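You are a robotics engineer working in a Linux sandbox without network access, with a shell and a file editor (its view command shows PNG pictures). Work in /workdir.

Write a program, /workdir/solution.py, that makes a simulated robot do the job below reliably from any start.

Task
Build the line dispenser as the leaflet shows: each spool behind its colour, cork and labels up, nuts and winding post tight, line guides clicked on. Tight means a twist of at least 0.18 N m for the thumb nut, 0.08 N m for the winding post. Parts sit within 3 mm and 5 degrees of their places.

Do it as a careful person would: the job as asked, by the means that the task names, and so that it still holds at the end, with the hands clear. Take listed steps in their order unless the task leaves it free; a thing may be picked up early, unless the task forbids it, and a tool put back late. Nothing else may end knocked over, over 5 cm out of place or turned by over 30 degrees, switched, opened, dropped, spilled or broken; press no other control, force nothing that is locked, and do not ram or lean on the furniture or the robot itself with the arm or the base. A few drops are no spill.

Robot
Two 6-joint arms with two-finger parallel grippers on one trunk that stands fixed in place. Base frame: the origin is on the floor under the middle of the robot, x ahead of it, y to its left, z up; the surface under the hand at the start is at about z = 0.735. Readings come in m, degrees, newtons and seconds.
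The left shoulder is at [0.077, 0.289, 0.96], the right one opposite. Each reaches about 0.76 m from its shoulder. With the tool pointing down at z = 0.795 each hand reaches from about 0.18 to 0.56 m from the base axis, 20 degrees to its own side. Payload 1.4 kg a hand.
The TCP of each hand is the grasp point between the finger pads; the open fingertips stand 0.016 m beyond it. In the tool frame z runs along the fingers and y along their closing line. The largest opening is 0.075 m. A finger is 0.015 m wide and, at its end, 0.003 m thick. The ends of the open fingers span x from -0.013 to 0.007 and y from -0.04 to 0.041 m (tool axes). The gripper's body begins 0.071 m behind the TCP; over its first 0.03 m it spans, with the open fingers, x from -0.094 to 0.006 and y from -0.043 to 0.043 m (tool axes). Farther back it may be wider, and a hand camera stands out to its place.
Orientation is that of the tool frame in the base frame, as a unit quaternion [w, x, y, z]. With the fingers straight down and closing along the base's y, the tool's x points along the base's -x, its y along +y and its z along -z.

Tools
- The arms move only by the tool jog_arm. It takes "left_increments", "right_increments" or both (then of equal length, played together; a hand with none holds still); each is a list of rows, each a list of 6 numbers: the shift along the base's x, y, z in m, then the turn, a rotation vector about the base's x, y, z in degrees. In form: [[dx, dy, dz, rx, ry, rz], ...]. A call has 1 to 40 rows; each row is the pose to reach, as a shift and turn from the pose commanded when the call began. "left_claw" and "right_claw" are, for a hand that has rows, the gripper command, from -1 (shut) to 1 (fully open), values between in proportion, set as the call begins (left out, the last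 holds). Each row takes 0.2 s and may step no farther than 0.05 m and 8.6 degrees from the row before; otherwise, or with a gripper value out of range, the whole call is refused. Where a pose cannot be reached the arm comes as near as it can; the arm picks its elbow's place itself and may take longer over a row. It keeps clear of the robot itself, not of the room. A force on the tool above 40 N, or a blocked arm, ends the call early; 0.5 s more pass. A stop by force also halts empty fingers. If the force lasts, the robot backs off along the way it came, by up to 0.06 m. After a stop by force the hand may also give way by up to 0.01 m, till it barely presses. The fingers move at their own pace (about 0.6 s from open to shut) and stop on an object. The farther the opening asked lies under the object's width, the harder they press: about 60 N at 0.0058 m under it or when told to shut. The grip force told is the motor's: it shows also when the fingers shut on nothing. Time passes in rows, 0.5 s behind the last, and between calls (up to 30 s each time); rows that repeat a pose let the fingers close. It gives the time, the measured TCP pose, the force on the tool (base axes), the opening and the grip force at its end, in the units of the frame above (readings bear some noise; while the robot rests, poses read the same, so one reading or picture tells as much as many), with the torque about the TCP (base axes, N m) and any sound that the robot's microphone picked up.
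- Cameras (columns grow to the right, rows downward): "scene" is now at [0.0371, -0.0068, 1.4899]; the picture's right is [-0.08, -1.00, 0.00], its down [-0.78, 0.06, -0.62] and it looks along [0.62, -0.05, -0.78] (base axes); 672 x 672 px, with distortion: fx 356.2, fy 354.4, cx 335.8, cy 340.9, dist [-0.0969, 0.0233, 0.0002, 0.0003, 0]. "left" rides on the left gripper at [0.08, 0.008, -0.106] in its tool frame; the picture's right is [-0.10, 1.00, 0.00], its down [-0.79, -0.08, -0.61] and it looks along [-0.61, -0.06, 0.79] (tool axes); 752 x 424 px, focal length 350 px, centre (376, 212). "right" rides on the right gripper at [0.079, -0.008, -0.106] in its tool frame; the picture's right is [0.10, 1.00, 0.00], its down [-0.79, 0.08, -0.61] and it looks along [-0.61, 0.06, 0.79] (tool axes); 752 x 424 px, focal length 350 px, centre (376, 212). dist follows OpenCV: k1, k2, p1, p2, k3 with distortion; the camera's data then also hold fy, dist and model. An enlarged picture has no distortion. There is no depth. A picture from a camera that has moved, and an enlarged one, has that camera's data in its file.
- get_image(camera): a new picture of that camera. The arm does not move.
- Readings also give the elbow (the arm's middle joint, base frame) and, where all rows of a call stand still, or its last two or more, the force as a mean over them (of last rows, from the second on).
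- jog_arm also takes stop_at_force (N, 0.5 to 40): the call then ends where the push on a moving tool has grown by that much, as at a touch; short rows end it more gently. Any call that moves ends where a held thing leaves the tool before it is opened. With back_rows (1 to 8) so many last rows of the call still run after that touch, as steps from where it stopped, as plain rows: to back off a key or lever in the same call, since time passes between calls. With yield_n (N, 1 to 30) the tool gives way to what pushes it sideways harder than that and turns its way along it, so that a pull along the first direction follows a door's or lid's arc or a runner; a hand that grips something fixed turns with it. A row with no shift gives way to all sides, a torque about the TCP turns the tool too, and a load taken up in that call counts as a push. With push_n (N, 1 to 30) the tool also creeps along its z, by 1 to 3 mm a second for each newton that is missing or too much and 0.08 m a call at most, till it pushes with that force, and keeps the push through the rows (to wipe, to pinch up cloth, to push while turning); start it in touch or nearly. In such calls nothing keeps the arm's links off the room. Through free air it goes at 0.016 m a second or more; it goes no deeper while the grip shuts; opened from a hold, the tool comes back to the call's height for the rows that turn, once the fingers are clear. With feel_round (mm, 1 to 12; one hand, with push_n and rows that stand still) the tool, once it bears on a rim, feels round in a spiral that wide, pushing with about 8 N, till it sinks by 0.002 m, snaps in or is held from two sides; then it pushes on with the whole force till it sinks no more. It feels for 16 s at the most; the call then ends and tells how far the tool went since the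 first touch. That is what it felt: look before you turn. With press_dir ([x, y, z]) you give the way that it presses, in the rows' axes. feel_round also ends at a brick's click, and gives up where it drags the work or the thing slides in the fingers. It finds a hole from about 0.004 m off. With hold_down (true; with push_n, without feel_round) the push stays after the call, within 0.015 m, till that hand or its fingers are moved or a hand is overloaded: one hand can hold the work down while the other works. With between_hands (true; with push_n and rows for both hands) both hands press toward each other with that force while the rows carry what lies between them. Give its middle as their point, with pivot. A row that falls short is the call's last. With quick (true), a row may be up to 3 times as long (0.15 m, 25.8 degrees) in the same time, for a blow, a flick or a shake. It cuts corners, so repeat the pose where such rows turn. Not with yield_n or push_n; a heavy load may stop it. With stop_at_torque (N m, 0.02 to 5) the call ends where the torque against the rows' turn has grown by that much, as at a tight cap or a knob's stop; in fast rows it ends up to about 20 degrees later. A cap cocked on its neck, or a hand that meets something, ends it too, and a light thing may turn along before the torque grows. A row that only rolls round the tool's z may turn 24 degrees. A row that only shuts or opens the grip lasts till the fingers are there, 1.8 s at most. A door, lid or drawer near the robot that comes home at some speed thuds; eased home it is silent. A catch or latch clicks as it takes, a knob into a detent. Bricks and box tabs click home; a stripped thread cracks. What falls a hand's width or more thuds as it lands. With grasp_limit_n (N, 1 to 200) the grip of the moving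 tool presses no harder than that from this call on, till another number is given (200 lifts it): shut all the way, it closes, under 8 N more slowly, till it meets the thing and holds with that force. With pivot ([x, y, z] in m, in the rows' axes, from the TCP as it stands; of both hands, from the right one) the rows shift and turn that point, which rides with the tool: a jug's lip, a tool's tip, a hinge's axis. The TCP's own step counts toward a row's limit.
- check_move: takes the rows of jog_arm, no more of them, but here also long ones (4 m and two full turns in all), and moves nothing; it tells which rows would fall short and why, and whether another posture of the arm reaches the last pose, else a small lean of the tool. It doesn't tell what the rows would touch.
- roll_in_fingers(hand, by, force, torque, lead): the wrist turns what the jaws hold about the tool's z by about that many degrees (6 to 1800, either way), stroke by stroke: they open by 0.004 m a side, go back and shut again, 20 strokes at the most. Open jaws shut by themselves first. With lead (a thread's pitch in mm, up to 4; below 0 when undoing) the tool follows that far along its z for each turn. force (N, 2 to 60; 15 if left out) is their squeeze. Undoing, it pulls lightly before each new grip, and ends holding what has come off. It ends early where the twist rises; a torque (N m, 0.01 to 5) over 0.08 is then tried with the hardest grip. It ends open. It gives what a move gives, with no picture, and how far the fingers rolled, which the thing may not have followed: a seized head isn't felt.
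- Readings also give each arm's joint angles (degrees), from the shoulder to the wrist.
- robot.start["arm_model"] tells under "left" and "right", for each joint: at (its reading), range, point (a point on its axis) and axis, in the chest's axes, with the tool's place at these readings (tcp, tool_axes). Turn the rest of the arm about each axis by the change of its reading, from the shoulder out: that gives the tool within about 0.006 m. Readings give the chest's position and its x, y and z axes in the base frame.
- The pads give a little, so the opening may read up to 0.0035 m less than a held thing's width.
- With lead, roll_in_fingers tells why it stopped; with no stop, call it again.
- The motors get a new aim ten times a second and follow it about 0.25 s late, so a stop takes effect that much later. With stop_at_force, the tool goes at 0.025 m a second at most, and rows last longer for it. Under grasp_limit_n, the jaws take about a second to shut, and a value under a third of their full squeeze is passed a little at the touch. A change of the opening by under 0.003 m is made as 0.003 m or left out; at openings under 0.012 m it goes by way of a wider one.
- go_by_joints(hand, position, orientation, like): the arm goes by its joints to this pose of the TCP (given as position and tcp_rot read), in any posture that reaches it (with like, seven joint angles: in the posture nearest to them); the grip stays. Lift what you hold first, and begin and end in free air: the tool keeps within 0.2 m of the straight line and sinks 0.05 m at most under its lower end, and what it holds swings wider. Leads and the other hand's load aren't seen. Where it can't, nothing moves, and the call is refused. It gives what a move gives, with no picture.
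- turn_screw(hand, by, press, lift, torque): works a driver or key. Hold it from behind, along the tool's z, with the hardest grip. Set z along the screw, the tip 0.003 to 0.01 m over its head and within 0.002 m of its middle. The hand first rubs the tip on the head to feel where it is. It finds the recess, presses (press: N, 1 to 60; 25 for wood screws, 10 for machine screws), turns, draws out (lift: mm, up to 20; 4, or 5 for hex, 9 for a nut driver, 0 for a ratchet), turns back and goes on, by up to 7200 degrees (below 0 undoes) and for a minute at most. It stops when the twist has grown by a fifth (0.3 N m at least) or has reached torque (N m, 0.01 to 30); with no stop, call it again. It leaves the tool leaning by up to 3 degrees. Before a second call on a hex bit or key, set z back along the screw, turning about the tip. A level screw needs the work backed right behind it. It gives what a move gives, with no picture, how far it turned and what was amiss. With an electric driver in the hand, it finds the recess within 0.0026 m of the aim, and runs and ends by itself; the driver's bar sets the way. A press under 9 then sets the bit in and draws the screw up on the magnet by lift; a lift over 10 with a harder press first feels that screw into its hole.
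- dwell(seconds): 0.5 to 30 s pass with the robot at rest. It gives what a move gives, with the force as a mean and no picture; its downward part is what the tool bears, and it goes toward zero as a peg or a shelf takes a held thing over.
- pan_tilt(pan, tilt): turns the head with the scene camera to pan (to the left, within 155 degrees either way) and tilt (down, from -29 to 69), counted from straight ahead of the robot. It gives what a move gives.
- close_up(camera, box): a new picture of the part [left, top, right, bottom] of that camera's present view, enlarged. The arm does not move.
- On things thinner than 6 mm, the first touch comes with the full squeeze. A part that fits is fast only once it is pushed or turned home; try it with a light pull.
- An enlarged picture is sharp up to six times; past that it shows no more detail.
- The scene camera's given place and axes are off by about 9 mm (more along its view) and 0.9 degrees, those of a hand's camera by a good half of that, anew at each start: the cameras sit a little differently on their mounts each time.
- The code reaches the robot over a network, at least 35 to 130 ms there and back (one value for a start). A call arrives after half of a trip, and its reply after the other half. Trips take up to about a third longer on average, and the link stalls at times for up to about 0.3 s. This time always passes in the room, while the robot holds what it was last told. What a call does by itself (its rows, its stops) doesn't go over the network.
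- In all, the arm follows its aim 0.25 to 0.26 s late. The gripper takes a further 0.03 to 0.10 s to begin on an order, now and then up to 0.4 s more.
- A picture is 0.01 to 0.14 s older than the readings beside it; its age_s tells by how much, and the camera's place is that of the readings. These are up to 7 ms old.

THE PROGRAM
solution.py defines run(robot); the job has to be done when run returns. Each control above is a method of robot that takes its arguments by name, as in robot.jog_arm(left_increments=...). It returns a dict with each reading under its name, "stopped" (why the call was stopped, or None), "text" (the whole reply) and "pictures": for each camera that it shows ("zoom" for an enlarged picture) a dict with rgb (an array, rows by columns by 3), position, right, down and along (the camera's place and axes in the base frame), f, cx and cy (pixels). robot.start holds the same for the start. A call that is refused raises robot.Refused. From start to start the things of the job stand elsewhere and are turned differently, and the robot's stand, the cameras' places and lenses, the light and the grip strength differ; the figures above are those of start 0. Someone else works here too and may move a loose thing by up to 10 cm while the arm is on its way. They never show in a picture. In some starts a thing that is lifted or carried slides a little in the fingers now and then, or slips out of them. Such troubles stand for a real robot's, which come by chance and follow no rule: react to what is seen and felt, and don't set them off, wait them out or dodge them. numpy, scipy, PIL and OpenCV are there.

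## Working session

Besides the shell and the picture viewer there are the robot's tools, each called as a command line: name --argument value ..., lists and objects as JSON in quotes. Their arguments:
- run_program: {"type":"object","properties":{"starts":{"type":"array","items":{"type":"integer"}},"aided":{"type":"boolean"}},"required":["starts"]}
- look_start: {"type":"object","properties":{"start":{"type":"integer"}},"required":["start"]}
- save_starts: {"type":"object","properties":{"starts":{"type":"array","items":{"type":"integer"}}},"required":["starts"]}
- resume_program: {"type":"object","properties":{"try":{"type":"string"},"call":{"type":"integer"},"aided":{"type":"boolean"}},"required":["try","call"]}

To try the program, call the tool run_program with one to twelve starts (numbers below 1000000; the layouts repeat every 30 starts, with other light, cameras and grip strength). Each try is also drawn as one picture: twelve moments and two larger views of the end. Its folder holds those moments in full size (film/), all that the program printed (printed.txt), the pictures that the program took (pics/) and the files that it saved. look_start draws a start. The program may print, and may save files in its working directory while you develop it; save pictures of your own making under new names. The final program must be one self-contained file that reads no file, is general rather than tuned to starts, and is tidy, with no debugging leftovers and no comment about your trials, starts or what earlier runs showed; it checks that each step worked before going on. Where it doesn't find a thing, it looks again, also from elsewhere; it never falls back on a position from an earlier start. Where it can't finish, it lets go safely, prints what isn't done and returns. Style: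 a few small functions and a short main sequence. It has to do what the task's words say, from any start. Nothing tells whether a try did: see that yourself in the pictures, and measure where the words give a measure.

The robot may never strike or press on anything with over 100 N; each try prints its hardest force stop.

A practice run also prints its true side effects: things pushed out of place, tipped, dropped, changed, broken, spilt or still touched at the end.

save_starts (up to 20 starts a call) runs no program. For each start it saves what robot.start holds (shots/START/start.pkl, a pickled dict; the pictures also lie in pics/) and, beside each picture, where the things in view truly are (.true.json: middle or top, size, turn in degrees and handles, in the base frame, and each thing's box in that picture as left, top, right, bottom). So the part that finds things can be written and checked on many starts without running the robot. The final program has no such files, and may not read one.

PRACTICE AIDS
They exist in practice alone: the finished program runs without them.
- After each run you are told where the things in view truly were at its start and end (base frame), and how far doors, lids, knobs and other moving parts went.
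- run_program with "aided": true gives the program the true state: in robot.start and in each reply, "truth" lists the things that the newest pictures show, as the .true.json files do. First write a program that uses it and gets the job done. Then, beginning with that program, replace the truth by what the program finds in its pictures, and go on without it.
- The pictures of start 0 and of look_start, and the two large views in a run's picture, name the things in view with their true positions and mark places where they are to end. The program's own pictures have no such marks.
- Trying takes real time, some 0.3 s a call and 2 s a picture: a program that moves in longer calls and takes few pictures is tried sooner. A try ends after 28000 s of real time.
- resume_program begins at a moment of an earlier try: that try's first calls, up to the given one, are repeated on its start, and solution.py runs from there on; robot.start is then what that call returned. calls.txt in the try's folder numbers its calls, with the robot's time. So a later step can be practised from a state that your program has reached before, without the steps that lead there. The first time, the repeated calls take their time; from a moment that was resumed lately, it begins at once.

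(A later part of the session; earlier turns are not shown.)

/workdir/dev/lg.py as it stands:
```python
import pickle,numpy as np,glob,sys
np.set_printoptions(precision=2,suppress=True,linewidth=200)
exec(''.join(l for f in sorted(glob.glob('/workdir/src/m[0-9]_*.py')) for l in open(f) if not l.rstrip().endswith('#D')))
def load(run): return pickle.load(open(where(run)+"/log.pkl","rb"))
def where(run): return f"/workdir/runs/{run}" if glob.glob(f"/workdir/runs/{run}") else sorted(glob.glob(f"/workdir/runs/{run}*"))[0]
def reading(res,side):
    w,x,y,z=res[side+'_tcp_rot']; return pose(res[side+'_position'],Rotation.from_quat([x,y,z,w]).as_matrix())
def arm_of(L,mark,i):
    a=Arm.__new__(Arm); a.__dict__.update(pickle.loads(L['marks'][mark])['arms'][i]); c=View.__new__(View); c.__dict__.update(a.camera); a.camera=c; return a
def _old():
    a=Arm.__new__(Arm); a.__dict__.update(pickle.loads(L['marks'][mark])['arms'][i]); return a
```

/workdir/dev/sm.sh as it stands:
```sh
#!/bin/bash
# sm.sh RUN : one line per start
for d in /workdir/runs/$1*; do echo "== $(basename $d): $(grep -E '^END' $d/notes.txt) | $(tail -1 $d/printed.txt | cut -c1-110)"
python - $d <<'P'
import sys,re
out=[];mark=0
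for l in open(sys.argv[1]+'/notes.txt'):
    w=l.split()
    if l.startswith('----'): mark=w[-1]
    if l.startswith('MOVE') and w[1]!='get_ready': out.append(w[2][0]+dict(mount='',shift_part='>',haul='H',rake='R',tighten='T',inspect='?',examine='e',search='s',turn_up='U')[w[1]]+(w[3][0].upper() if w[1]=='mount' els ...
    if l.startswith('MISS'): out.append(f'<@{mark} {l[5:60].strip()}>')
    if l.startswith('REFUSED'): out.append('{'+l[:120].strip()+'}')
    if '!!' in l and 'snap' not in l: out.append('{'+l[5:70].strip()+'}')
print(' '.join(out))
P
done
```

```bash
cd /workdir/src; cat m7_main.py mk.py dbg.py xdrop.py; cat ../dev/tune.py ../dev/cache.py; ls -la ../dev/*.pkl; ps aux | grep cache.py | head
```

```text
# ---------------------------------------------------------------- the job

class Job:
    """The two arms, what they have found out, and what is known about the head camera's error."""

    def __init__(self, robot):
        self.robot, self.memory, self.offset = robot, Memory(), np.zeros(3)
        self.arms = [Arm(robot, side, shoulder) for side, shoulder in zip(('left', 'right'), SHOULDERS)]
        self.arms[0].other, self.arms[1].other = self.arms[::-1]
        self.unready, self.right_edge = list(self.arms), 0
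        robot.pan_tilt(pan=0, tilt=58)

    def park(self):
        """Swings both arms out of the view; the right one stays over the table, clear of what is beside it."""
        swing = np.degrees(np.arcsin(np.clip((-self.right_edge - .32) / .27, 0, .87)))
        for arm, azimuth, radius in zip(self.arms, (60, -swing), (.26, .22)):
            T = pose(arm.shoulder + rot(UP * azimuth) @ [radius, 0, -.01], facing(azimuth))
            if norm((arm.aim - arm.corrected(T, -1))[:3]) > .05:
                try:
                    arm.travel(T, CRUISE + .02, opening=.075)
                except Miss:                # the other arm may be in its way
                    arm.other.go(raised(arm.other.hand, .1))
                    arm.aim_anew()
                    raise

    def survey(self, whim=0):
        self.park()
        wanted = [sort_of(home) for home in homes()[len(self.memory.mounted):]]
        scene = Scene(panorama(self.robot, pose(self.offset)), wanted, self.memory, whim)
        self.right_edge = min(self.right_edge, scene.right_edge)
        note('SCENE', self.right_edge, scene.base[:2, 3] * 1e3, heading(scene.base[:3, 0]), len(scene.parts), 'of', len(wanted), 'offset', self.offset * 1e3, clock(self.robot))  #D
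        return scene

    def make(self, move, scene):
        """Makes a move and learns from it how far off the survey was."""
        note('MOVE', move.skill.__name__, move.details[0].side, *describe(move))  #D
        arm, *details = move.details
        moved = details[:1] if move.skill in (mount, shift_part, turn_up, rake) else []
        for part in moved:
            self.memory.forget(part)
        try:
            arm.aim_anew()
            self.offset += move.skill(arm, scene, *details) / 2
        except Miss:
            self.memory.suspect += moved
            back_out(arm, scene)
            raise

    def next_move(self, scene, home, unsure, misses):
        def by_nearest_arm(T, skill, *details):
            return Move(0, skill, (min(self.arms, key=lambda arm: arm.radius(T)), *details), [], None)

        if self.unready:
            return Move(0, get_ready, [self.unready.pop(0)], [], None)
        if unsure:
            return by_nearest_arm(scene.base @ home.pose, inspect, home)
        if home.kind in TIGHT and self.is_on(home):
            return plan_hauling(self.arms, scene) or by_nearest_arm(scene.base @ home.pose, tighten, home)
        for lead in scene.leads:
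            return by_nearest_arm(lead.pose, examine, lead)
        if sort_of(home) not in map(sort_of, scene.parts):
            places = [scene.base] + [pose([x, y, TABLE]) for x in (.33, .58) for y in (.3, -.3, 0)]
            return by_nearest_arm(places[misses % 7], search, home, places[misses % 7])
        return plan(self.arms, scene, home)

    def is_on(self, home):
        return any(part[:2] == home[:2] for part in self.memory.mounted)

    def finish(self, home):
        """Works until this part is mounted and, if it is to be, tight. Returns what stood in the way."""
        misses, unsure = [], False
        for _ in range(60):
            try:
                mark(self)  #D
                scene = self.survey(min(3, len(misses) / 2))
                move = self.next_move(scene, home, unsure, len(misses))
                unsure = move.skill is mount
                self.make(move, scene)
                unsure = False
                if move.skill is tighten or home.kind not in TIGHT and self.is_on(home):
                    return None
            except (Miss, self.robot.Refused) as miss:
                note('MISS', miss)  #D
                misses.append(miss)
                if len(misses) == 16:
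                    break
        return misses[-1] if misses else 'it takes too many moves'


def run(robot):
    job, steps = Job(robot), homes()
    for done, home in enumerate(steps):
        trouble = job.finish(home)
        if trouble:
            print(f'Stopped: {trouble}. Not done:', ', '.join(f'{p.colour} {p.kind}'.strip() for p in steps[done:]))
            break
    else:
        print('The line dispenser is built.')
    with suppress(Miss, robot.Refused):
        job.park()
"""mk.py final | dev [RUN CALL [STEPS]] [x=experiment.py]"""
import sys,re,pickle,glob,py_compile
src=''.join(open(f).read() for f in sorted(glob.glob('/workdir/src/m[0-9]_*.py')))
args=[a for a in sys.argv[2:] if '=' not in a]
if sys.argv[1]=='final': src=''.join(l for l in src.splitlines(True) if not l.rstrip().endswith('#D'))
else:
    src+=open('/workdir/src/dbg.py').read()
    if args:
        run=sorted(glob.glob(f'/workdir/runs/{args[0]}*'))[0]
        src+=f"STATE={pickle.load(open(run+'/log.pkl','rb'))['marks'][int(args[1])]!r}\nCALL0={int(args[1])}\n"
        if len(args)>2: src+=f'STEPS={args[2]}\n'
    for a in sys.argv[2:]:
        if a.startswith('x='): src+=open(a[2:]).read()
open('/workdir/solution.py','w').write(src); py_compile.compile('/workdir/solution.py',doraise=True); print(len(src.splitlines()),'lines')

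# ---- development only ----
import pickle as _pk, traceback as _tb
np.set_printoptions(precision=2, suppress=True, linewidth=200)
_NAME=dict(disc='brake disc',spool='suture spool',nut='thumb nut',guide='line guide',post='winding post')
_KEPT=[]; _R=[]; _F=open('notes.txt','w')
def note(*a): print(*[round(float(x),4 if abs(x)<.08 else 2) if isinstance(x,(float,np.floating)) else x for x in a],flush=True,file=_F)
def clock(r): return f't={r.time} call={r.n} pics={r.pics}'
def keep(view,kind,guess,T,n): _KEPT.append(dict(pic=_R[0].pics,call=_R[0].n,pose=view.pose,f=view.f,centre=view.centre,kind=kind,guess=guess,T=T,n=n,truth=_R[0].truth))
def describe(m):
    out=[]
    for d in m.details[1:]:
        if isinstance(d,Part): out+=[d.kind,d.colour,d.pose[:2,3]*1e3,round(float(heading(d.pose[:3,0])))]
        elif isinstance(d,np.ndarray) and d.shape==(4,4): out+=['tilt',round(np.degrees(np.arccos(-d[2,2])))] if d[2,2]<0 else ['to',d[:2,3]*1e3]
        else: out.append(d)
    return out
def truth(arm,kind,T,fresh=False,rel=None):
    r=_R[0]; kind=FALLS[kind].kind if kind in FALLS else kind
    if not r.aided: return ''
    if fresh: arm.look()
    ts=[t for t in r.truth or [] if t['name']==_NAME[kind]]
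    if not ts: return 'T none'
    t=min(ts,key=lambda t:norm(np.array(t['centre'])-T[:3,3])); b=[x for x in r.truth if x['name']=='dispenser base']
    if rel is not None and b:
        B=upright([*b[0]['centre'][:2],BASE_TOP],b[0]['yaw']); c=apply(inv(B),t['centre'])-UP*KINDS[kind].height/2
        return f"T-est {(c-rel[:3,3])*1e3} tilt {t['tilt']} yaw {wrap(t['yaw']-b[0]['yaw'],180)}"
    return f"T {t['centre']} tilt {t['tilt']}"
class _Rec:
    def __init__(s,robot):
        s.r=robot; s.start=robot.start; s.Refused=robot.Refused; s.n=globals().get('CALL0',0); s.pics=0; s.time=0; s.truth=robot.start.get('truth'); s.aided=s.truth is not None; s.log=[]
    def __getattr__(s,name):
        f=getattr(s.r,name)
        def g(**kw):
            s.n+=1
            try: res=f(**kw)
            except s.Refused as e: note('REFUSED',name,str(e)[:300]); s.n-=1; raise
            s.pics+=len(res.get('pictures') or {}); s.time=res.get('time',s.time)
            if res.get('pictures'): s.truth=res.get('truth')
            for l in res['text'].split('\n'):
                if 'heard' in l or 'out of reach' in l or (l.startswith('stopped') and 'torque grew' not in l): note('  !!',s.n,l[:200])
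            s.log.append((s.n,name,{k:v for k,v in kw.items() if 'increments' not in k},{k:v for k,v in res.items() if k not in('pictures','text')},{c:{k:v for k,v in p.items() if k!='rgb'} for c,p in (res.get('pictures') or {}).items()}))
            return res
        return g
_MARKS={}
def mark(job):
    r=_R[0]; arms=[{k:(v if k!='camera' else dict(v.__dict__,rgb=np.zeros((424,752,0)))) for k,v in a.__dict__.items() if k not in('robot','other')} for a in job.arms]
    d={k:v for k,v in job.__dict__.items() if k not in('robot','arms','unready','memory')}
    _MARKS[r.n]=_pk.dumps(dict(arms=arms,job=d,memory={k:[tuple(p) for p in v] for k,v in job.memory.__dict__.items() if k!='orderly'},unready=len(job.unready))); note('---- mark',r.n)
_run=run
def run(robot):
    global Job,homes
    r=_Rec(robot); _R.append(r)
    try:
        if 'STATE' not in globals(): return _run(r)
        S=_pk.loads(STATE); job=Job.__new__(Job); job.__dict__.update(S['job']); job.robot=r; job.arms=[]
        for d in S['arms']:
            a=Arm.__new__(Arm); a.__dict__.update(d); a.robot=r; a.camera=View.__new__(View); a.camera.__dict__.update(d['camera']); job.arms.append(a)
        job.memory=Memory(); job.memory.__dict__.update({k:[Part(*p) for p in v] for k,v in S.get('memory',dict(mounted=S.get('mounted'))).items()}); job.unready=job.arms[2-S['unready']:]; job.arms[0].other,job.arms[1].other=job.arms[::-1]
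        if 'experiment' in globals(): return experiment(job)
        for home in homes()[len(job.memory.mounted):][:globals().get('STEPS',99)]:
            t=job.finish(home)
            if t: print('Stopped',t); break
        job.park()
    finally:
        note('END',clock(r)); _pk.dump(dict(log=r.log,kept=_KEPT,marks=_MARKS),open('log.pkl','wb'))
_play=Arm.play; _rng=np.random.default_rng()
def _dropping(self,poses,opening=None,**o):
    if self.load and len(poses)>7 and opening is None and not o and _tb.extract_stack()[-3].name=='carry' and _rng.random()<.22:
        k=_rng.integers(2,len(poses)-2); _play(self,poses[:k]); kind=self.load.kind; note('DROP',kind,(self.hand@self.held)[:3,3]*1e3)
        self.load=None; _play(self,poses[k:k+3],self.width+.005); raise Miss('DROPPED '+kind)
    return _play(self,poses,opening,**o)
Arm.play=_dropping
exec(open('/workdir/dev/lg.py').read())
D=[e for f in sorted(glob.glob('/workdir/dev/c03*.pkl')) for e in pickle.load(open(f,'rb'))]
def decide(sort,found,up=1,lee=4,thr=.45,tab=2,ev=0,w=4):
    best=None
    for f in found:
        pen=1-f['like']; 
        if f['kind'] not in FALLS and sort[0]!='disc': pen/=lee
        s=f['ev']*(1-pen)*(1-norm(f['T'][:2,2])/w)*(up if f['kind'] not in FALLS else 1)
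        if sort[0] in FACED and f['top']!=(f['faced']>0): s*=.95-abs(f['faced'])/2
        if f['ev']>0 and (best is None or s>best[0]): best=s,f,f['score']-pen
    if best is None: return None,None,0
    s,f,sc=best
    foot=f['T']@lie(f['kind']); tip=FALLS[f['kind']].tip if f['kind'] in FALLS else 0
    if abs(foot[2,2])>.975: tip=180*(foot[2,2]<0)
    return (tip if sc>thr and f['table']<tab and f['ev']>ev else None),f,sc
def judge(show=False,**o):
    c=Counter()
    for run,call,sort,t,place,found in D:
        tip,f,sc=decide(sort,found,**o)
        near=t and norm(np.array(t['centre'][:2])-place[:2,3])<.028
        at=f and t and norm((apply(f['T']@lie(f['kind']),UP*KINDS[sort[0]].height/2)-t['centre'])[:2])<.02
        r='none' if tip is None and not near else 'MISSED' if tip is None else 'FALSE' if not at else 'ok' if abs(tip-t['tilt'])<=20 and (tip==0)==(t['tilt']<12) else 'WRONG'
        c[r]+=1
        if show and r in show: print(r,run[2:],call,sort[0],t and (t['tilt'],t['centre'][2]),f and (f['kind'][-18:],round(f['ev'],1),round(f['score'],2),round(sc,2),round(f['table'],2)))
    return dict(c)
if __name__=='__main__':
    print(len(D)); print(judge(lee=1)); 
    for up in (1,1.1,1.2,1.35): print(up,judge(up=up))
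    judge(('MISSED','FALSE','WRONG'),up=1.1)
"""cache.py RUN... : candidates of how_it_lies for each examine"""
exec(open('/workdir/dev/ds.py').read())
out=[]
for run,a,b,sort,t in dataset(*sys.argv[2:]):
    close=view_of(run,b); wide=view_of(run,a); place=pose(a['T'][:3,3]); rough=[]; found=[]
    for kind in [sort[0]] + [name for name, fall in FALLS.items() if fall.kind == sort[0]]:
        for sector in (0,) if kind in ROUND else range(0, 360, 96):
            T = match_part(wide, kind, place, .028, range(sector, sector + 96, 12), .002)[1]
            T = match_part(wide, kind, T, .002, (-4, 0, 4))[1]
            rough.append((evidence(wide, kind, T), kind, T))
    for _, kind, T in sorted(rough, key=lambda entry: -entry[0])[:28]:
        T = match_part(close, kind, T, .003, range(-6, 7, 3), .0006)[1]
        T = fit(close, kind, T, [.003, .003, .005, .1, .1, .1], (8, 5, 3))[0]
        foot, part = T @ lie(kind), Part(kind, sort[1], T)
        found.append(dict(kind=kind,T=T,ev=evidence(close,kind,T),like=likeness(close,part,1),score=match_part(close,kind,T,0)[0],top=sort[0] in FACED and shows_top(close,sort[0],foot),faced=unit(apply(inv(foot), close.eye))[2],
            table=close.classes(apply(foot,(hull(sort[0])-UP*KINDS[sort[0]].height/2)*.7+UP*KINDS[sort[0]].height/2))['table'].mean()))
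    out.append((run,a['call'],sort,t,place,found)); pickle.dump(out,open(sys.argv[1],'wb'))
-rw-r--r-- 1 agent agent 6335441 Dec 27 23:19 ../dev/F.pkl
-rw-r--r-- 1 agent agent 2634886 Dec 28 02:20 ../dev/c038.pkl
-rw-r--r-- 1 agent agent  230512 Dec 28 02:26 ../dev/c039a.pkl
-rw-r--r-- 1 agent agent  317367 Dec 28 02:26 ../dev/c039b.pkl
-rw-r--r-- 1 agent agent  653437 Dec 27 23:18 ../dev/c1_nut,disc,spool,guide,post.pkl
-rw-r--r-- 1 agent agent   63023 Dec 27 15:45 ../dev/jd.pkl
-rw-r--r-- 1 agent agent  888086 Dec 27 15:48 ../dev/plate.pkl
-rw-r--r-- 1 agent agent   96982 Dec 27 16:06 ../dev/zz.pkl
agent     9763  0.0  0.0   4324  2664 ?        S    02:26   0:00 grep cache.py
```

```bash
cd /workdir/dev; cat seg.sh; bash sm.sh 039 | cut -c1-600; bash seg.sh 039 305 351 | cut -c1-200 | head -40
```

```text
#!/bin/bash
# seg.sh RUN START MARK
awk -v m="$3" '$0 ~ "^---- mark "m"$"{f=1;print;next} /^---- mark/{if(f) exit} f' /workdir/runs/$1_start$2/notes.txt | cut -c1-150
== 039_start300: END t=2052.0 call=1056 pics=241 | The line dispenser is built.
r>d lHs rHs lHs rHs lD rD lD l>s lS l>s lS lS rN lTn rN lTn r>n rN rTn rG {883 stopped in row 1 (right hand): the force on the tool passed i} <@858 stopped in row 1 (right hand): the force on the tool pa> l?g rG {919 stopped in row 1 (right hand): it sank and bears again, or is} rG {955 stopped in row 1 (right hand): it sank and bears again, or is} rP rTp
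== 039_start302: END t=1718.8 call=895 pics=266 | Stopped: there is no way to get at it. Not done: brown nut, blue guide, yellow guide, brown guide, post
l>d lHs lHs lHs {125 stopped in row 2 (left hand): the force on the tool passed it} <@104 stopped in row 2 (left hand): the force on the tool pas> lD lD lRd l>d lD lS l>s lS {324 stopped in row 6 (left hand): the held thing left the tool; t} <@312 it has slipped out of the fingers> l?s les lS {367 stopped in row 11 (left hand): the held thing left the tool;} <@354 it has slipped out of the fingers> l?s les lUs les lS lS rN lTn r>n rN lTn r>n {808 stopped in row 7 (right hand): the held thing left the tool;} <@794 it has slipped out of the fingers> ren lsn ren l>n <@836 the nut tipped by 100 de
== 039_start303: END t=2150.2 call=1050 pics=246 | The line dispenser is built.
lHs lD l>d lD l>d lD lS {230 stopped in row 1 (left hand): it sank and bears again, or is} l>s lS lS r>n lN <@351 the picture does not agree with the readings> l?n ren rHs rHs rN lTn rN lTn rN rTn rG rG rG rP rTp
== 039_start304:  | 
rHs lHs l>d <@82 the disc is not where it was> led l>d rD r>d lD r>d rD rS lS lS rN rTn rN
== 039_start305: END t=3048.2 call=1426 pics=376 | The line dispenser is built.
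r>d lHs r>d rHs rD l>d lD lRd l>d rD l>s lS lRs <@351 the picture does not agree with the readings> les lRs <@373 the picture does not agree with the readings> les lRs <@393 the picture does not agree with the readings> les lRs {425 stopped in row 7 (left hand): the arm was blocked (hand on so} <@413 stopped in row 7 (left hand): the arm was blocked (hand> les les lRs l>s lS l>s rS <@551 the hand does not come to rest in its place> r?s <@598 the picture does not agree with the readings> les rS rN {682 stopped in row 1 (right hand): it sank and bears again, or is} lTn r>n rN lHn lTn r>n rN rTn 
== 039_start306:  | 
lHs rHs lD l>d lD lRd lRd l>d lD lS lS lS rN lTn rN lTn
== 039_start309: END t=3711.6 call=1626 pics=534 | The line dispenser is built.
lHs lHs lD <@80 the disc is not where it was> l?d led l>d lD r>d lD l>d {240 stopped in row 9 (left hand): the held thing left the tool; t} <@225 it has slipped out of the fingers> led l>d lD lS lS <@331 the spool is not on its pin> l?s les lRs les lRs les lS lS rN lTn rN lTn rN rTn rG rG rG rP {1037 stopped in row 8 (right hand): the held thing left the tool;} <@1021 it has slipped out of the fingers> r?p rep rep rep rep rRp lep lsp <@1113 no post is to be seen> rep rep rep rep rRp lep rsp <@1189 no post is to be seen> rep rep rep rep r>p {1260 stopped in row 6 (right hand): the force on the 
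== 039_start310: END t=1968.8 call=1014 pics=229 | The line dispenser is built.
r>d lHs {83 stopped in row 1 (left hand): the arm was blocked; the command} <@59 stopped in row 1 (left hand): the arm was blocked; the> rHs rD l>d lD l>d lD lS {264 stopped in row 1 (left hand): it sank and bears again, or is} lRs l>s lS lS rN lTn rN rTn r>n rN rTn rG {851 stopped in row 1 (right hand): it sank and bears again, or is} rG {881 stopped in row 1 (right hand): it sank and bears again, or is} rG rP rTp
== 039_start311: END t=3209.1 call=1535 pics=399 | The line dispenser is built.
r>d l>d lHs r>d lHs rD lD <@187 the disc is not where it was> r?d led led lD l>s lRd l>d lD lS l>s lS lS rN lTn rN rTn rN rTn rG rG <@941 the guide does not go onto its pin> r?g reg reg rG rG <@1078 the guide does not go onto its pin> r?g reg rG <@1178 the guide does not go onto its pin> r?g reg rG <@1278 the guide does not go onto its pin> r?g reg rG rP {1461 stopped in row 1 (right hand): it sank and bears again, or i} rTp
== 039_start313:  | 
l>s rHs {75 stopped in row 2 (right hand): the force on the tool passed it} <@56 stopped in row 2 (right hand): the force on the tool pa> lHs r>d lHs rD l>d lD r>d rD l>s rS l>s lS lS rN rTn rN
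== 039_start315:  | 
l>d lHs lD l>d lD r>d rD lS lRs l>s lS lS r>n lN lTn rN lTn
== 039_start316: END t=3633.7 call=1592 pics=482 | Stopped: no post is to be seen. Not done: post
l>d l>s lHs lHs lHs lD lD l>s l>d lD lS l>s lS lS r>n lN lTn r>n lN lTn r>n lN lTn r>g lG {939 stopped in row 1 (left hand): it sank and bears again, or is} r>g lG r>g lG {1063 heard: pop} r>p lP <@1108 the post does not go onto its pin> l?p rep lsp <@1198 no post is to be seen> rep rsp <@1229 no post is to be seen> lsp rUp <@1259 the picture does not agree with the readings> rep lsp <@1288 no post is to be seen> rep rsp <@1310 no post is to be seen> rep lsp <@1329 no post is to be seen> lsp <@1347 no post is to be seen> rep lsp <@1378 no post is to be seen> rep rsp <@1409 no post is to be see
---- mark 351
SCENE -0.6 [351. -63.] -56.0 9 of 9 offset [-8.22  2.07 -0.  ] t=580.8 call=354 pics=107
MOVE rake left spool yellow [785. 317.] 0 60 90 [-0.11 -0.   -0.  ]
spool score 0.86 77 moved [ 11.96   4.   -10.02] [ 2.45 -0.6  -1.73]
spool score 0.68 73 moved [ 6.11 -4.59 -4.36] [ 2.3  -0.42  0.16]
  off [-2.77  4.34 14.41] [-0.23 -0.87  0.28]
spool score 0.32 62 moved [-6.14  4.17 -4.7 ] [-0.24 -1.45  0.01]
spool score 0.68 66 moved [  2.87  -0.16 -12.23] [ 0.88 -0.98  0.07]
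MISS the picture does not agree with the readings
```

```bash
cd /workdir/dev; bash seg.sh 039 305 373 | head -20; bash seg.sh 039 305 393 | head; bash seg.sh 039 305 413 | head -20;  bash seg.sh 039 309 331 | head -40; bash seg.sh 039 309 80 | head -20; bash seg.sh 039 311 187 | head -20;  bash seg.sh 039 304 82 | head -20
```

```text
---- mark 373
SCENE -0.6 [351. -63.] -56.0 9 of 9 offset [-8.22  2.07 -0.  ] t=637.3 call=376 pics=117
MOVE rake left spool yellow [795.72 303.77] 0 60 90 [-0.12 -0.   -0.  ]
spool score 0.87 65 moved [ 4.43 15.33  3.23] [ 1.57 -0.45  0.4 ]
spool score 0.31 53 moved [-8.51  1.75 -5.59] [ 0.08 -0.35 -0.02]
spool score 0.84 71 moved [ 3.43 -2.1  -8.28] [2.15 0.49 0.2 ]
MISS the picture does not agree with the readings
---- mark 393
SCENE -0.6 [351. -63.] -56.0 9 of 9 offset [-8.22  2.07 -0.  ] t=690.9 call=396 pics=126
MOVE rake left spool yellow [786.36 305.11] 0 60 90 [-0.11 -0.   -0.  ]
spool score 0.89 66 moved [14.29 14.19  0.84] [ 1.33 -0.63  0.23]
spool score 0.31 66 moved [-8.61  1.87 -5.61] [ 0.53 -1.08 -0.1 ]
spool score 0.77 69 moved [  1.12  -2.84 -10.69] [2.13 0.65 0.25]
MISS the picture does not agree with the readings
---- mark 413
SCENE -0.6 [351. -63.] -56.0 9 of 9 offset [-8.22  2.07 -0.  ] t=742.0 call=416 pics=135
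MOVE rake left spool yellow [781.81 305.38] 0 60 90 [-0.11 -0.   -0.  ]
spool score 0.89 76 moved [15.64 14.72  1.24] [ 2.32 -1.29  0.15]
spool score 0.62 82 moved [ 2.63 -3.5  -4.21] [ 1.29 -0.13 -0.01]
  off [-1.48  3.05  7.7 ] [-0.18 -0.22  0.31]
spool score 0.56 70 moved [ 1.89 -1.33  0.63] [ 0.55 -0.44 -0.  ]
  off [-3.79  1.55 -4.52] [-0.06  0.4   0.04]
  !! 425 stopped in row 7 (left hand): the arm was blocked (hand on something outside); the commanded pose is now the measured one
MISS stopped in row 7 (left hand): the arm was blocked (hand on something outside); the commanded pose is now the measured one
---- mark 331
SCENE -0.6 [354.  -3.] -76.0 9 of 9 offset [-2.83  0.93  0.  ] t=585.4 call=334 pics=107
MOVE mount left spool yellow [583. 242.] -6 tilt 15 spool yellow [-12.  28.] 34
spool score 0.93 88 moved [1.85 0.54 3.14] [ 1.28 -1.25 -0.09]
spool score 0.84 91 moved [-0.52 -0.04 -0.77] [ 1.39  0.19 -0.12]
  off [0.17 0.15 3.31] [-0.16 -0.05  0.11]
  creep [ 0.17  0.15 36.31]
  creep [ 0.07 -0.55  0.81]
  creep [ 0.07 -0.55  0.81]
  creep [ 0.07 -0.55  0.81]
shut 0.0515 [ 0.35 -0.48  0.62]
base 153 [353.83  -9.31] -77.93 lean [-0.08  1.61] sag -4.7
spool score 0.55 61 moved [ 2.7  -5.17 -6.5 ] [ 0.2  0.7 -0. ]
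  face spool 0.18 1.0
held [ 0.65 -2.01 34.01] w 0.0515 T [0.379, 0.024, 0.833] tilt 4
base 151 [354.02  -9.75] -77.79 lean [-0.2   1.67] sag -3.77
  off [-1.44  0.69 -1.18] [ 0.14  0.46 -0.06]
base 150 [354.07  -9.83] -77.75 lean [-0.27  1.7 ] sag -4.21
  off [-0.4   0.16 -1.9 ] [ 0.12  0.28 -0.07]
lined T-est [-6.63 -1.7   5.94] tilt 3 yaw -26.0
  press 3 h 50.32 xy [-0.29  0.3 ]
  press 1 h 47.71 xy [-0.01  0.  ]
  press 1 h 47.73 xy [ 0.19 -0.19]
  press 1 h 47.74 xy [ 0.39 -0.39]
base 174 [354.56 -10.19] -77.74 lean [-0.39  1.87] sag -4.91
spool score 0.15 59 moved [0.46 0.82 2.76] [-0.67 -0.47 -0.01]
base 149 [352.66 -10.61] -77.74 lean [-0.55  1.86] sag -4.61
spool score 0.15 49 moved [-1.48  0.01  0.01] [ 0.47  0.7  -0.06]
base 165 [352.88  -8.11] -77.87 lean [-0.53  1.76] sag -3.95
spool score 0.19 51 moved [-0.38 -1.57 -1.32] [-0.84  0.01  0.03]
base 137 [355.04 -11.28] -77.51 lean [-0.62  1.86] sag -4.73
spool score 0.13 58 moved [ 1.33 -0.06 11.31] [-0.22  0.46  0.06]
MISS the spool is not on its pin
---- mark 80
SCENE -0.6 [354.  -9.] -76.0 13 of 13 offset [-1.4  -4.73  0.  ] t=138.9 call=83 pics=24
MOVE mount left disc  [550. 410.] 103 tilt 0 disc blue [-92.  28.] 61
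disc score 0.9 93 moved [-4.8   5.31 -1.48] [ 0.43 -0.36 -0.  ]
disc score 0.0462 59 moved [-1.97 -9.19 -3.89] [-0.2  -0.32  0.13]
disc score 0.1 69 moved [-8.49 27.53  9.83] [ 0.    1.3  -0.05]
MISS the disc is not where it was
---- mark 187
SCENE -0.65 [348. -21.] -84.0 12 of 12 offset [ 2.31 -3.29  0.  ] t=331.5 call=190 pics=51
MOVE mount left disc  [374. 269.] -6 tilt 0 disc yellow [-12.  28.] 60
disc score 0.89 93 moved [ 3.78 -0.65 -3.64] [ 0.04 -0.3   0.04]
disc score 0.0652 62 moved [10.14  8.02 -5.89] [-0.16 -0.5   0.12]
disc score 0.14 67 moved [20.38 20.9  -7.95] [-0.03  0.14  0.02]
MISS the disc is not where it was
---- mark 82
SCENE -0.8 [363. -96.] 124.0 13 of 13 offset [-6.36 -6.09  0.  ] t=141.7 call=85 pics=25
MOVE shift_part left disc  [611. 223.] -8 tilt 20 to [340. 160.]
disc score 0.82 85 moved [-1.71 -0.43 -3.32] [ 0.79  0.18 -0.78]
disc score 0.0463 70 moved [-10.04  -8.3   -5.09] [ 0.73 -0.44  0.5 ]
disc score 0.13 76 moved [  8.6  -31.37   0.14] [ 0.49 -0.86 -0.04]
MISS the disc is not where it was
```

```bash
cd /workdir/dev; cat kv.py | head -30; python kv.py 039_start309 331-350 kind=spool cols=3 w=500; grep -h -B1 -A1 "^held" ../runs/03[89]*/notes.txt | grep -A2 "^spool score" | head -0; grep -h -B2 "^held" ../runs/03[6-9]*/notes.txt | grep "^spool score" | awk '{print $3}' | sort -n | tr '\n' ' '
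```

```text
"""kv.py RUN call... : guess (red) and fit (green) drawn on the pictures"""
exec(open('/workdir/dev/lg.py').read())
@lru_cache
def total(run): return sum(len(e[4]) for e in load(run)['log'])
def picture(run,k):
    d=where(run)
    fs=sorted(glob.glob(d+'/pics/*.png'),key=lambda f:int(f.split('/')[-1].split('_')[0]))
    fs=[f for f in fs if int(f.split('/')[-1].split('_')[0])>0]
    return fs[-total(run):][k['pic']-1]
def view_of(run,k):
    v=View.__new__(View); v.pose=k['pose']; v.eye=v.pose[:3,3]; v.f=k['f']; v.centre=k['centre']
    v.rgb=cv2.imread(picture(run,k))[...,::-1].astype(np.float32); return v
def pano(run,call,offset=np.zeros(3)):
    """the first panorama at or after this call"""
    i,P=0,[]
    for n,name,kw,res,p in load(run)['log']:
        i+=len(p)
        if n>=call and kw.get('camera')=='scene' and len(P)<2: P.append(dict(p['zoom'],rgb=cv2.imread(picture(run,dict(pic=i)))[...,::-1].copy())); tr=res.get('truth')
    class R:
        def close_up(s,**k): return dict(pictures=dict(zoom=P.pop(0)))
    return panorama(R(),pose(offset)),tr
def overlay(v,items):
    im=np.ascontiguousarray(v.rgb[...,::-1].astype(np.uint8))
    for kind,T,c in items:
        for e in edges_of(v,kind,T):
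            for p in v.pixels(apply(T,e.points)): cv2.circle(im,tuple(np.int32(np.round(p*16))),12,c,-1,cv2.LINE_AA,4)
    return im
def sheet(ims,cols=2,w=640):
    ims=[cv2.resize(i,(w,int(w*i.shape[0]/i.shape[1])),interpolation=cv2.INTER_AREA) for i in ims]
    h=max(i.shape[0] for i in ims); ims=[np.vstack([i,np.zeros((h-i.shape[0],w,3),np.uint8)]) for i in ims]
4
0.42 0.5 0.55 0.57 0.57 0.57 0.58 0.58 0.58 0.58 0.59 0.59 0.59 0.6 0.61 0.61 0.61 0.61 0.62 0.62 0.63 0.63 0.63 0.64 0.64 0.64 0.64 0.64 0.64 0.65 0.65 0.65 0.65 0.65 0.65 0.65 0.66 0.66 0.66 0.66 0.67 0.67 0.67 0.67 0.67 0.68 0.68 0.69 0.69 0.69 0.69 0.69 0.69 0.69 0.69 0.7 0.7 0.7 0.7 0.7 0.7 0.7 0.7 0.71 0.72 0.72 0.73 0.73 0.74 0.75 0.75 0.75 0.75 0.76 0.76 0.76 0.77 0.77 0.78 0.79 0.8 0.85 
```

View /workdir/pics/a.png

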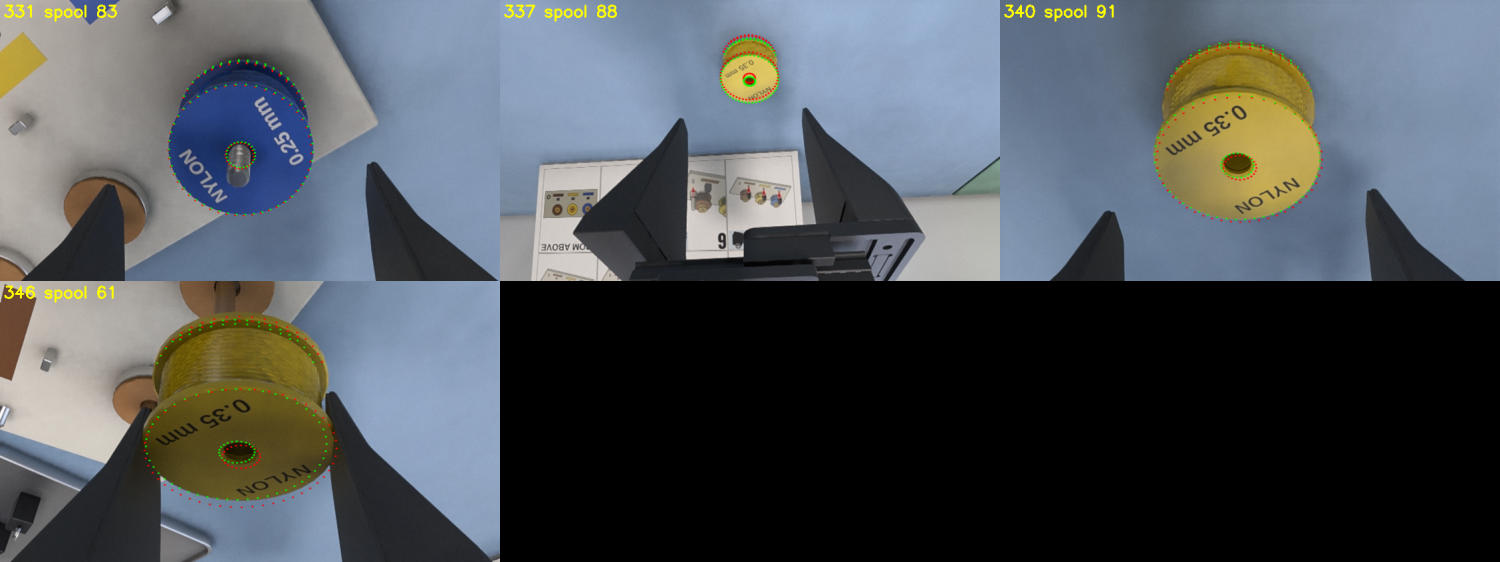

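```bash
cd /workdir/dev; python kv.py 039_start305 374-410 kind=spool cols=3 w=500; cat lg.py; cat ds.py
```

```text
6
import pickle,numpy as np,glob,sys
np.set_printoptions(precision=2,suppress=True,linewidth=200)
exec(''.join(l for f in sorted(glob.glob('/workdir/src/m[0-9]_*.py')) for l in open(f) if not l.rstrip().endswith('#D')))
def load(run): return pickle.load(open(where(run)+"/log.pkl","rb"))
def where(run): return f"/workdir/runs/{run}" if glob.glob(f"/workdir/runs/{run}") else sorted(glob.glob(f"/workdir/runs/{run}*"))[0]
def reading(res,side):
    w,x,y,z=res[side+'_tcp_rot']; return pose(res[side+'_position'],Rotation.from_quat([x,y,z,w]).as_matrix())
def arm_of(L,mark,i):
    a=Arm.__new__(Arm); a.__dict__.update(pickle.loads(L['marks'][mark])['arms'][i]); c=View.__new__(View); c.__dict__.update(a.camera); a.camera=c; return a
def _old():
    a=Arm.__new__(Arm); a.__dict__.update(pickle.loads(L['marks'][mark])['arms'][i]); return a
"""dataset of examine pictures: list of (run, wide, close, truth)"""
exec(open('/workdir/dev/kv.py').read().split("if __name__")[0])
import os
NAME=dict(disc='brake disc',spool='suture spool',nut='thumb nut',guide='line guide',post='winding post')
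def dataset(*pats):
    out=[]
    for pat in pats:
      for d in sorted(glob.glob(f'/workdir/runs/{pat}*')):
        run=os.path.basename(d); K=pickle.load(open(d+'/log.pkl','rb'))['kept']
        for a,b in zip(K,K[1:]):
            if a['kind'].startswith('wide'):
                a['pic']=b['pic']-1
                kind,colour=a['kind'][5:].split(':'); kind=[k for k in NAME if k in kind][0]; sort=sort_of(Part(kind,colour,None))
                ts=[t for t in b['truth'] or [] if t['name']==NAME[sort[0]]]
                t=min(ts,key=lambda t:norm(np.array(t['centre'])-a['T'][:3,3]),default=None)
                if t and norm(np.array(t['centre'])-a['T'][:3,3])>.05: t=None
                out.append((run,a,b,sort,t))
    return out
```

View /workdir/pics/a.png

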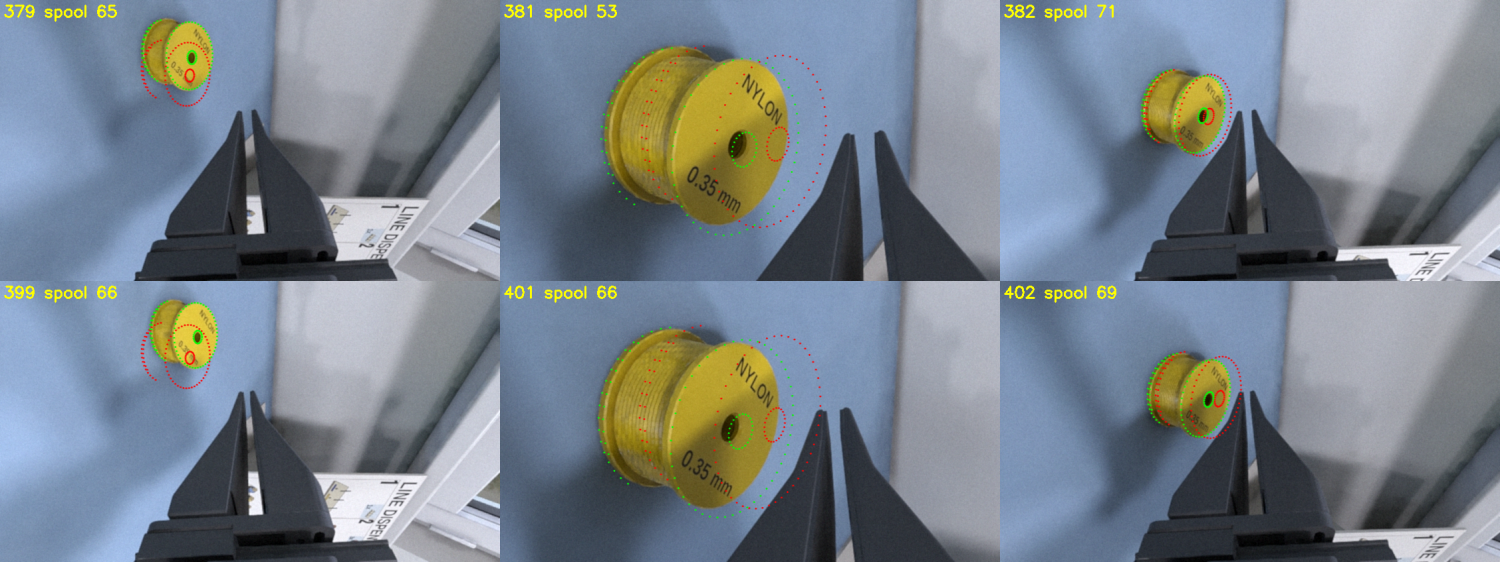

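```bash
cd /workdir/dev; cat > st1.py <<'EOF'
import re,glob,numpy as np,collections
np.set_printoptions(precision=1,suppress=True,linewidth=200)
def nums(s): return [float(x) for x in re.findall(r'-?\d+\.?\d*(?:e-?\d+)?',s)]
S=collections.defaultdict(list); H=collections.defaultdict(list); P=collections.defaultdict(list); LI=[]
for f in sorted(glob.glob('/workdir/runs/03[6-9]*/notes.txt')):
    run=f.split('/')[-2]; side=kind=None; last=None; sup=None
    for l in open(f):
        if l.startswith('MOVE'): w=l.split(); side=w[2]; skill=w[1]; kind=w[3] if len(w)>3 else ''; last=None
        if l.startswith('base '):
            n=nums(l); sup=n[0]
            if n[0]>90: S[run,side].append(n[-1])
            if last is not None: P[kind].append(last); last=None
        if l.startswith('held'): H[kind].append(nums(l)[:3])
        if l.startswith('  press'): last=nums(l)[1]
        if l.startswith('lined T-est'): LI.append((sup,kind,nums(l)[:3],run))
for k,v in S.items(): print(k,len(v),np.percentile(v,[0,10,50,90,100]))
for k,v in H.items(): print('held',k,len(v),*np.percentile(v,[0,5,50,95,100],axis=0).T)
for k,v in P.items(): print('press',k,np.sort(v)[[0,len(v)//2]],np.sort(v)[-12:])
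for lo,hi in((0,45),(45,60),(60,90),(90,130),(130,999)):
    e=np.array([x[2] for x in LI if lo<=x[0]<hi]); 
    if len(e): print(lo,hi,len(e),'xy',np.percentile(np.hypot(e[:,0],e[:,1]),[50,90,100]),'z',np.percentile(abs(e[:,2]),[50,90,100]))
EOF
python st1.py
```

```text
('036_start1', 'left') 10 [-1.  -0.6 -0.2  0.3  0.9]
('036_start1', 'right') 2 [-1.4 -1.4 -1.2 -1.1 -1.1]
('036_start12', 'left') 32 [-2.1 -1.3 -0.6  0.2  0.5]
('036_start12', 'right') 17 [-12.6 -12.3  -7.2  -5.1  -4.7]
('036_start14', 'left') 20 [-0.5 -0.1  0.4  1.2  2.8]
('036_start14', 'right') 5 [-3.5 -3.4 -3.2 -0.9 -0.9]
('036_start4', 'left') 6 [-5.  -4.9 -4.5 -4.1 -4.1]
('036_start4', 'right') 78 [-5.1 -2.6 -1.  -0.3  0.7]
('036_start7', 'left') 57 [-7.9 -7.4 -3.6 -2.  -1.5]
('036_start7', 'right') 20 [-5.7 -4.4 -3.9 -2.6 -2.5]
('036_start8', 'left') 59 [-0.4  0.3  1.8  4.2  6. ]
('036_start8', 'right') 14 [-3.  -2.7 -1.8  0.6  2. ]
('037_start1', 'left') 2 [-0.6 -0.5 -0.4 -0.2 -0.1]
('037_start1', 'right') 2 [-0.9 -0.7  0.   0.8  1. ]
('037_start12', 'left') 2 [-1.2 -1.2 -1.2 -1.2 -1.1]
('037_start12', 'right') 2 [-7.1 -7.1 -7.1 -7.1 -7.1]
('037_start14', 'left') 2 [0.9 0.9 0.9 0.9 0.9]
('037_start14', 'right') 2 [-1. -1. -1. -1. -1.]
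('037_start15', 'left') 2 [0.6 0.6 0.7 0.7 0.7]
('037_start15', 'right') 2 [1.7 1.7 1.7 1.7 1.7]
('037_start16', 'left') 2 [2.3 2.3 2.6 2.9 3. ]
('037_start16', 'right') 2 [3.5 3.5 3.6 3.7 3.7]
('037_start4', 'left') 2 [-4.6 -4.6 -4.6 -4.6 -4.5]
('037_start4', 'right') 2 [-0.6 -0.6 -0.6 -0.6 -0.6]
('037_start7', 'left') 2 [-2.2 -2.2 -2.1 -2.  -1.9]
('037_start7', 'right') 2 [-4.1 -4.1 -4.  -4.  -4. ]
('037_start8', 'left') 2 [3.5 3.5 3.6 3.6 3.6]
('037_start8', 'right') 2 [-0.7 -0.6 -0.1  0.4  0.5]
('038_start1', 'left') 66 [-1.5 -1.   0.6  1.3  2.1]
('038_start1', 'right') 25 [-4.4 -3.8 -2.2  1.1  1.2]
('038_start12', 'left') 31 [-4.5 -2.7 -1.6 -0.9 -0. ]
('038_start12', 'right') 10 [-12.5 -12.   -6.3  -5.4  -5.3]
('038_start14', 'left') 67 [-1.4 -0.8 -0.2  1.9  2.4]
('038_start14', 'right') 14 [-2.6 -2.5 -1.4 -0.2 -0.1]
('038_start17', 'left') 82 [-4.4 -3.5 -1.3  0.   1.2]
('038_start17', 'right') 48 [-4.9 -4.4 -2.8 -1.1 -0.8]
('038_start19', 'left') 57 [-2.  -0.5  1.1  3.1  5.1]
('038_start19', 'right') 72 [-9.   0.1  1.9  9.2 11. ]
('038_start21', 'left') 40 [-3.3 -0.8  1.7  7.2  8.4]
('038_start21', 'right') 54 [-3.7 -1.6  0.1  1.7  2.8]
('038_start23', 'left') 29 [-4.7 -3.6 -1.6 -0.8  0. ]
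('038_start23', 'right') 8 [-4.1 -4.1 -2.9 -0.   0.4]
('038_start24', 'left') 44 [-3.1 -2.2 -0.2  1.1  2.1]
('038_start24', 'right') 64 [-2.7 -1.7 -0.8 -0.1  0.1]
('038_start7', 'left') 30 [-9.1 -8.3 -5.9 -2.7 -2.3]
('038_start7', 'right') 68 [-4.1 -3.4 -2.1 -0.5  0.8]
('038_start8', 'left') 86 [-1.2  0.6  1.9  4.7  5.4]
('038_start8', 'right') 22 [-3.1 -2.3 -1.2  0.4  1. ]
('039_start300', 'left') 40 [-2.5 -1.9 -0.5  1.7  3.3]
('039_start300', 'right') 44 [-4.3 -2.2 -0.6  0.4  0.6]
('039_start302', 'left') 55 [-2.1  0.   1.6  2.3  3.8]
('039_start302', 'right') 11 [-0.9  1.5  2.1  7.8  7.9]
('039_start303', 'left') 43 [-11.6  -8.7  -6.2  -5.3  -5.1]
('039_start303', 'right') 47 [-1.9 -1.3 -0.   1.7  1.9]
('039_start304', 'left') 13 [-7.4 -7.3 -5.3 -3.1 -2.7]
('039_start304', 'right') 30 [-3.2 -2.5 -1.4 -0.2  0.4]
('039_start305', 'left') 23 [1.  1.5 2.4 8.8 9.8]
('039_start305', 'right') 48 [-4.7 -3.7 -1.4 -0.7 -0.2]
('039_start306', 'left') 38 [-6.5 -5.5 -3.4 -2.  -1.7]
('039_start306', 'right') 5 [-5.2 -4.8 -3.4 -0.3 -0.1]
('039_start309', 'left') 52 [-5.1 -4.7 -2.  -1.  -0.8]
('039_start309', 'right') 43 [-3.6 -3.2 -1.1 -0.4  0.5]
('039_start310', 'left') 24 [-9.2 -8.4 -6.5 -4.3 -4. ]
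('039_start310', 'right') 57 [-10.7  -9.   -4.8  -3.6  -2.6]
('039_start311', 'left') 28 [-9.6 -7.7 -4.6 -2.3 -2.1]
('039_start311', 'right') 105 [-9.3 -5.8 -4.2 -3.2 -2.2]
('039_start313', 'left') 16 [-10.3  -9.   -4.3  -1.6  -1.4]
('039_start313', 'right') 30 [-3.1 -2.5 -1.   0.7  1.1]
('039_start315', 'left') 35 [-1.8 -1.2 -0.   0.8  4.6]
('039_start315', 'right') 9 [-3.1 -1.9 -0.4  2.3  2.4]
('039_start316', 'left') 71 [0.2 1.  1.9 3.5 4.5]
('039_start316', 'right') 2 [3.4 3.4 3.5 3.5 3.5]
held disc 82 [-4.7 -4.2 -2.2  0.1  1.4] [-1.5 -0.7  0.2  1.   1.4] [15.6 15.8 17.5 20.  22.9]
held spool 82 [-8.4 -4.4 -2.   4.6  6.9] [-2.4 -1.3  0.4  1.5  2.5] [16.5 23.2 25.7 28.2 34. ]
held nut 81 [-4.7 -4.3 -1.5  1.8  2.4] [-1.3 -0.8 -0.   0.5  1. ] [16.7 17.3 20.5 23.7 26.1]
held guide 76 [-3.6 -3.2 -1.8  3.   3.4] [-0.7 -0.6 -0.2  0.5  0.5] [21.1 22.9 25.9 30.  30.9]
held post 20 [-5.3 -4.9 -0.8 12.8 13.2] [-0.6 -0.6  0.1  0.9  1.8] [41.8 43.9 50.1 53.5 55. ]
press disc [-2.2  0.1] [ 1.1  1.1  1.1  1.2  1.4  1.8  1.8  1.8  2.3  2.6 55.5 56.3]
press spool [ 7.2 10.2] [11.5 11.6 11.7 11.9 11.9 12.  12.7 23.9 47.7 55.  56.  56.3]
press nut [43.2 45.8] [47.9 48.  52.7 53.8 53.9 55.4 55.5 55.6 55.7 55.8 55.8 56.1]
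press guide [-7.5 -1.3] [6.4 6.5 6.7 7.  7.5 7.8 7.8 7.9 8.  8.1 8.5 9.8]
press post [1.4 4.2] [ 3.3  3.3  3.6  3.6  4.2  6.7  7.9 10.4 11.2 11.6 11.8 11.8]
0 45 5 xy [2.3 2.9 3.2] z [1.7 3.  3.8]
45 60 11 xy [1.  2.6 3.3] z [0.5 1.1 1.5]
60 90 26 xy [0.9 1.8 2.5] z [0.6 1.4 2.3]
90 130 79 xy [1.4 3.1 3.9] z [0.9 5.  6.6]
130 999 201 xy [1.2 2.7 6.8] z [0.6 2.1 6.1]
```

```bash
cd /workdir/dev; cat > st2.py <<'EOF'
import re,glob,numpy as np,collections
C=collections.Counter()
for f in sorted(glob.glob('/workdir/runs/03[3-9]*/notes.txt')):
    run=f.split('/')[-2]; kind=None; seq=''
    for l in open(f):
        if l.startswith('MOVE'): w=l.split(); kind=w[3] if len(w)>3 and w[1]=='mount' else ''
        if kind!='guide': continue
        if l.startswith('lined'):
            if seq: C[seq]+=1
            seq=''
        if l.startswith('  press'): seq+=' '+l.split()[1]
        if l.startswith('  felt'): seq+=' F'
        if 'snap' in l and 'heard' in l: seq+='*'
    if seq: C[seq]+=1
for k,v in C.most_common(): print(v,k)
EOF
python st2.py; bash seg.sh 039 311 941 | tail -42; pgrep -f cache.py
```

```text
18  3 8 12* 16
15  3 8 12 16 20 24
14  3* F
12 * F
9  F
9  3 F
6  3 8* 12
3  3 F* 8
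2  3 8 12 16* 20
1  3 8 12 16 20* 24
1  3* 8
1  3 8 12 16 20 24*
base 146 [344.67  -7.5 ] -83.04 lean [-2.56  4.85] sag -5.68
guide score 0.66 93 moved [ 0.15 -0.13 -3.33] [0.01 0.04 0.02]
held [-3.17 -0.21 27.78] w 0.0133 T [0.329, -0.028, 0.831] tilt 2
base 116 [343.04  -6.05] -82.89 lean [-2.61  4.74] sag -5.11
  off [ 2.48 -1.19  0.72] [-0.02 -0.11 -0.09]
base 115 [342.77  -6.15] -82.91 lean [-2.62  4.74] sag -5.15
  off [ 0.14  0.11 -0.31] [-0.12  0.08 -0.09]
lined T-est [2.62 0.07 5.31] tilt 1 yaw 0.0
  press 3 h 3.18 xy [-2.3  -1.18]
  press 8 h 1.68 xy [-3.1  -0.78]
  press 12 h 1.08 xy [-3.9  -0.78]
  press 16 h 0.08 xy [-3.9  -0.68]
  press 20 h -0.71 xy [-4.5  -0.38]
  press 24 h -2.13 xy [-5.99 -2.26]
guide score 0.77 91 moved [0.06 0.05 1.45] [-0.01  0.01  0.02]
held [-3.19 -0.27 26.32] w 0.0133 T [0.322, -0.02, 0.793] tilt 2
base 124 [342.97  -6.02] -82.9 lean [-2.6   4.75] sag -4.97
  off [-1.1  -0.58  1.12] [-0.14  0.27  0.24]
base 116 [342.81  -6.25] -82.89 lean [-2.62  4.79] sag -5.04
  off [-0.24  0.34 -0.01] [-0.09  0.04 -0.08]
lined T-est [2.91 0.39 4.02] tilt 1 yaw 0.0
  press 3 h 4.48 xy [-0.7   0.62]
  press 8 h 3.49 xy [-0.6   0.71]
  press 12 h 2.79 xy [-1.4   1.31]
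  press 16 h 1.79 xy [-2.4   1.61]
  press 20 h 0.08 xy [-3.6  -0.18]
  press 24 h -0.93 xy [-4.   -0.67]
guide score 0.74 91 moved [-0.01 -0.04 -0.28] [ 0.01 -0.04  0.02]
held [-3.16 -0.25 26.6 ] w 0.0133 T [0.323, -0.019, 0.791] tilt 2
base 115 [343.01  -5.87] -82.9 lean [-2.62  4.78] sag -5.24
  off [-0.18  0.5   0.5 ] [ 0.26 -0.16  0.12]
lined T-est [3.21 0.22 4.49] tilt 0 yaw 0.0
  press 3 h 4.0 xy [-2.1  -1.17]
  press 8 h 2.9 xy [-2.6  -1.08]
  press 12 h 2.2 xy [-2.9  -1.17]
  press 16 h 1.2 xy [-3.7  -0.77]
  press 20 h 0.31 xy [-3.7  -1.18]
  press 24 h -1.51 xy [-5.59 -2.06]
guide score 0.7 94 moved [-0.23  0.05  0.38] [ 0.   -0.03  0.02]
held [-3.24 -0.03 26.22] w 0.0133 T [0.322, -0.02, 0.791] tilt 2
down [ 467.43 -356.74  731.82] T [0.467, -0.358, 0.755] tilt 0
MISS the guide does not go onto its pin
9486
```

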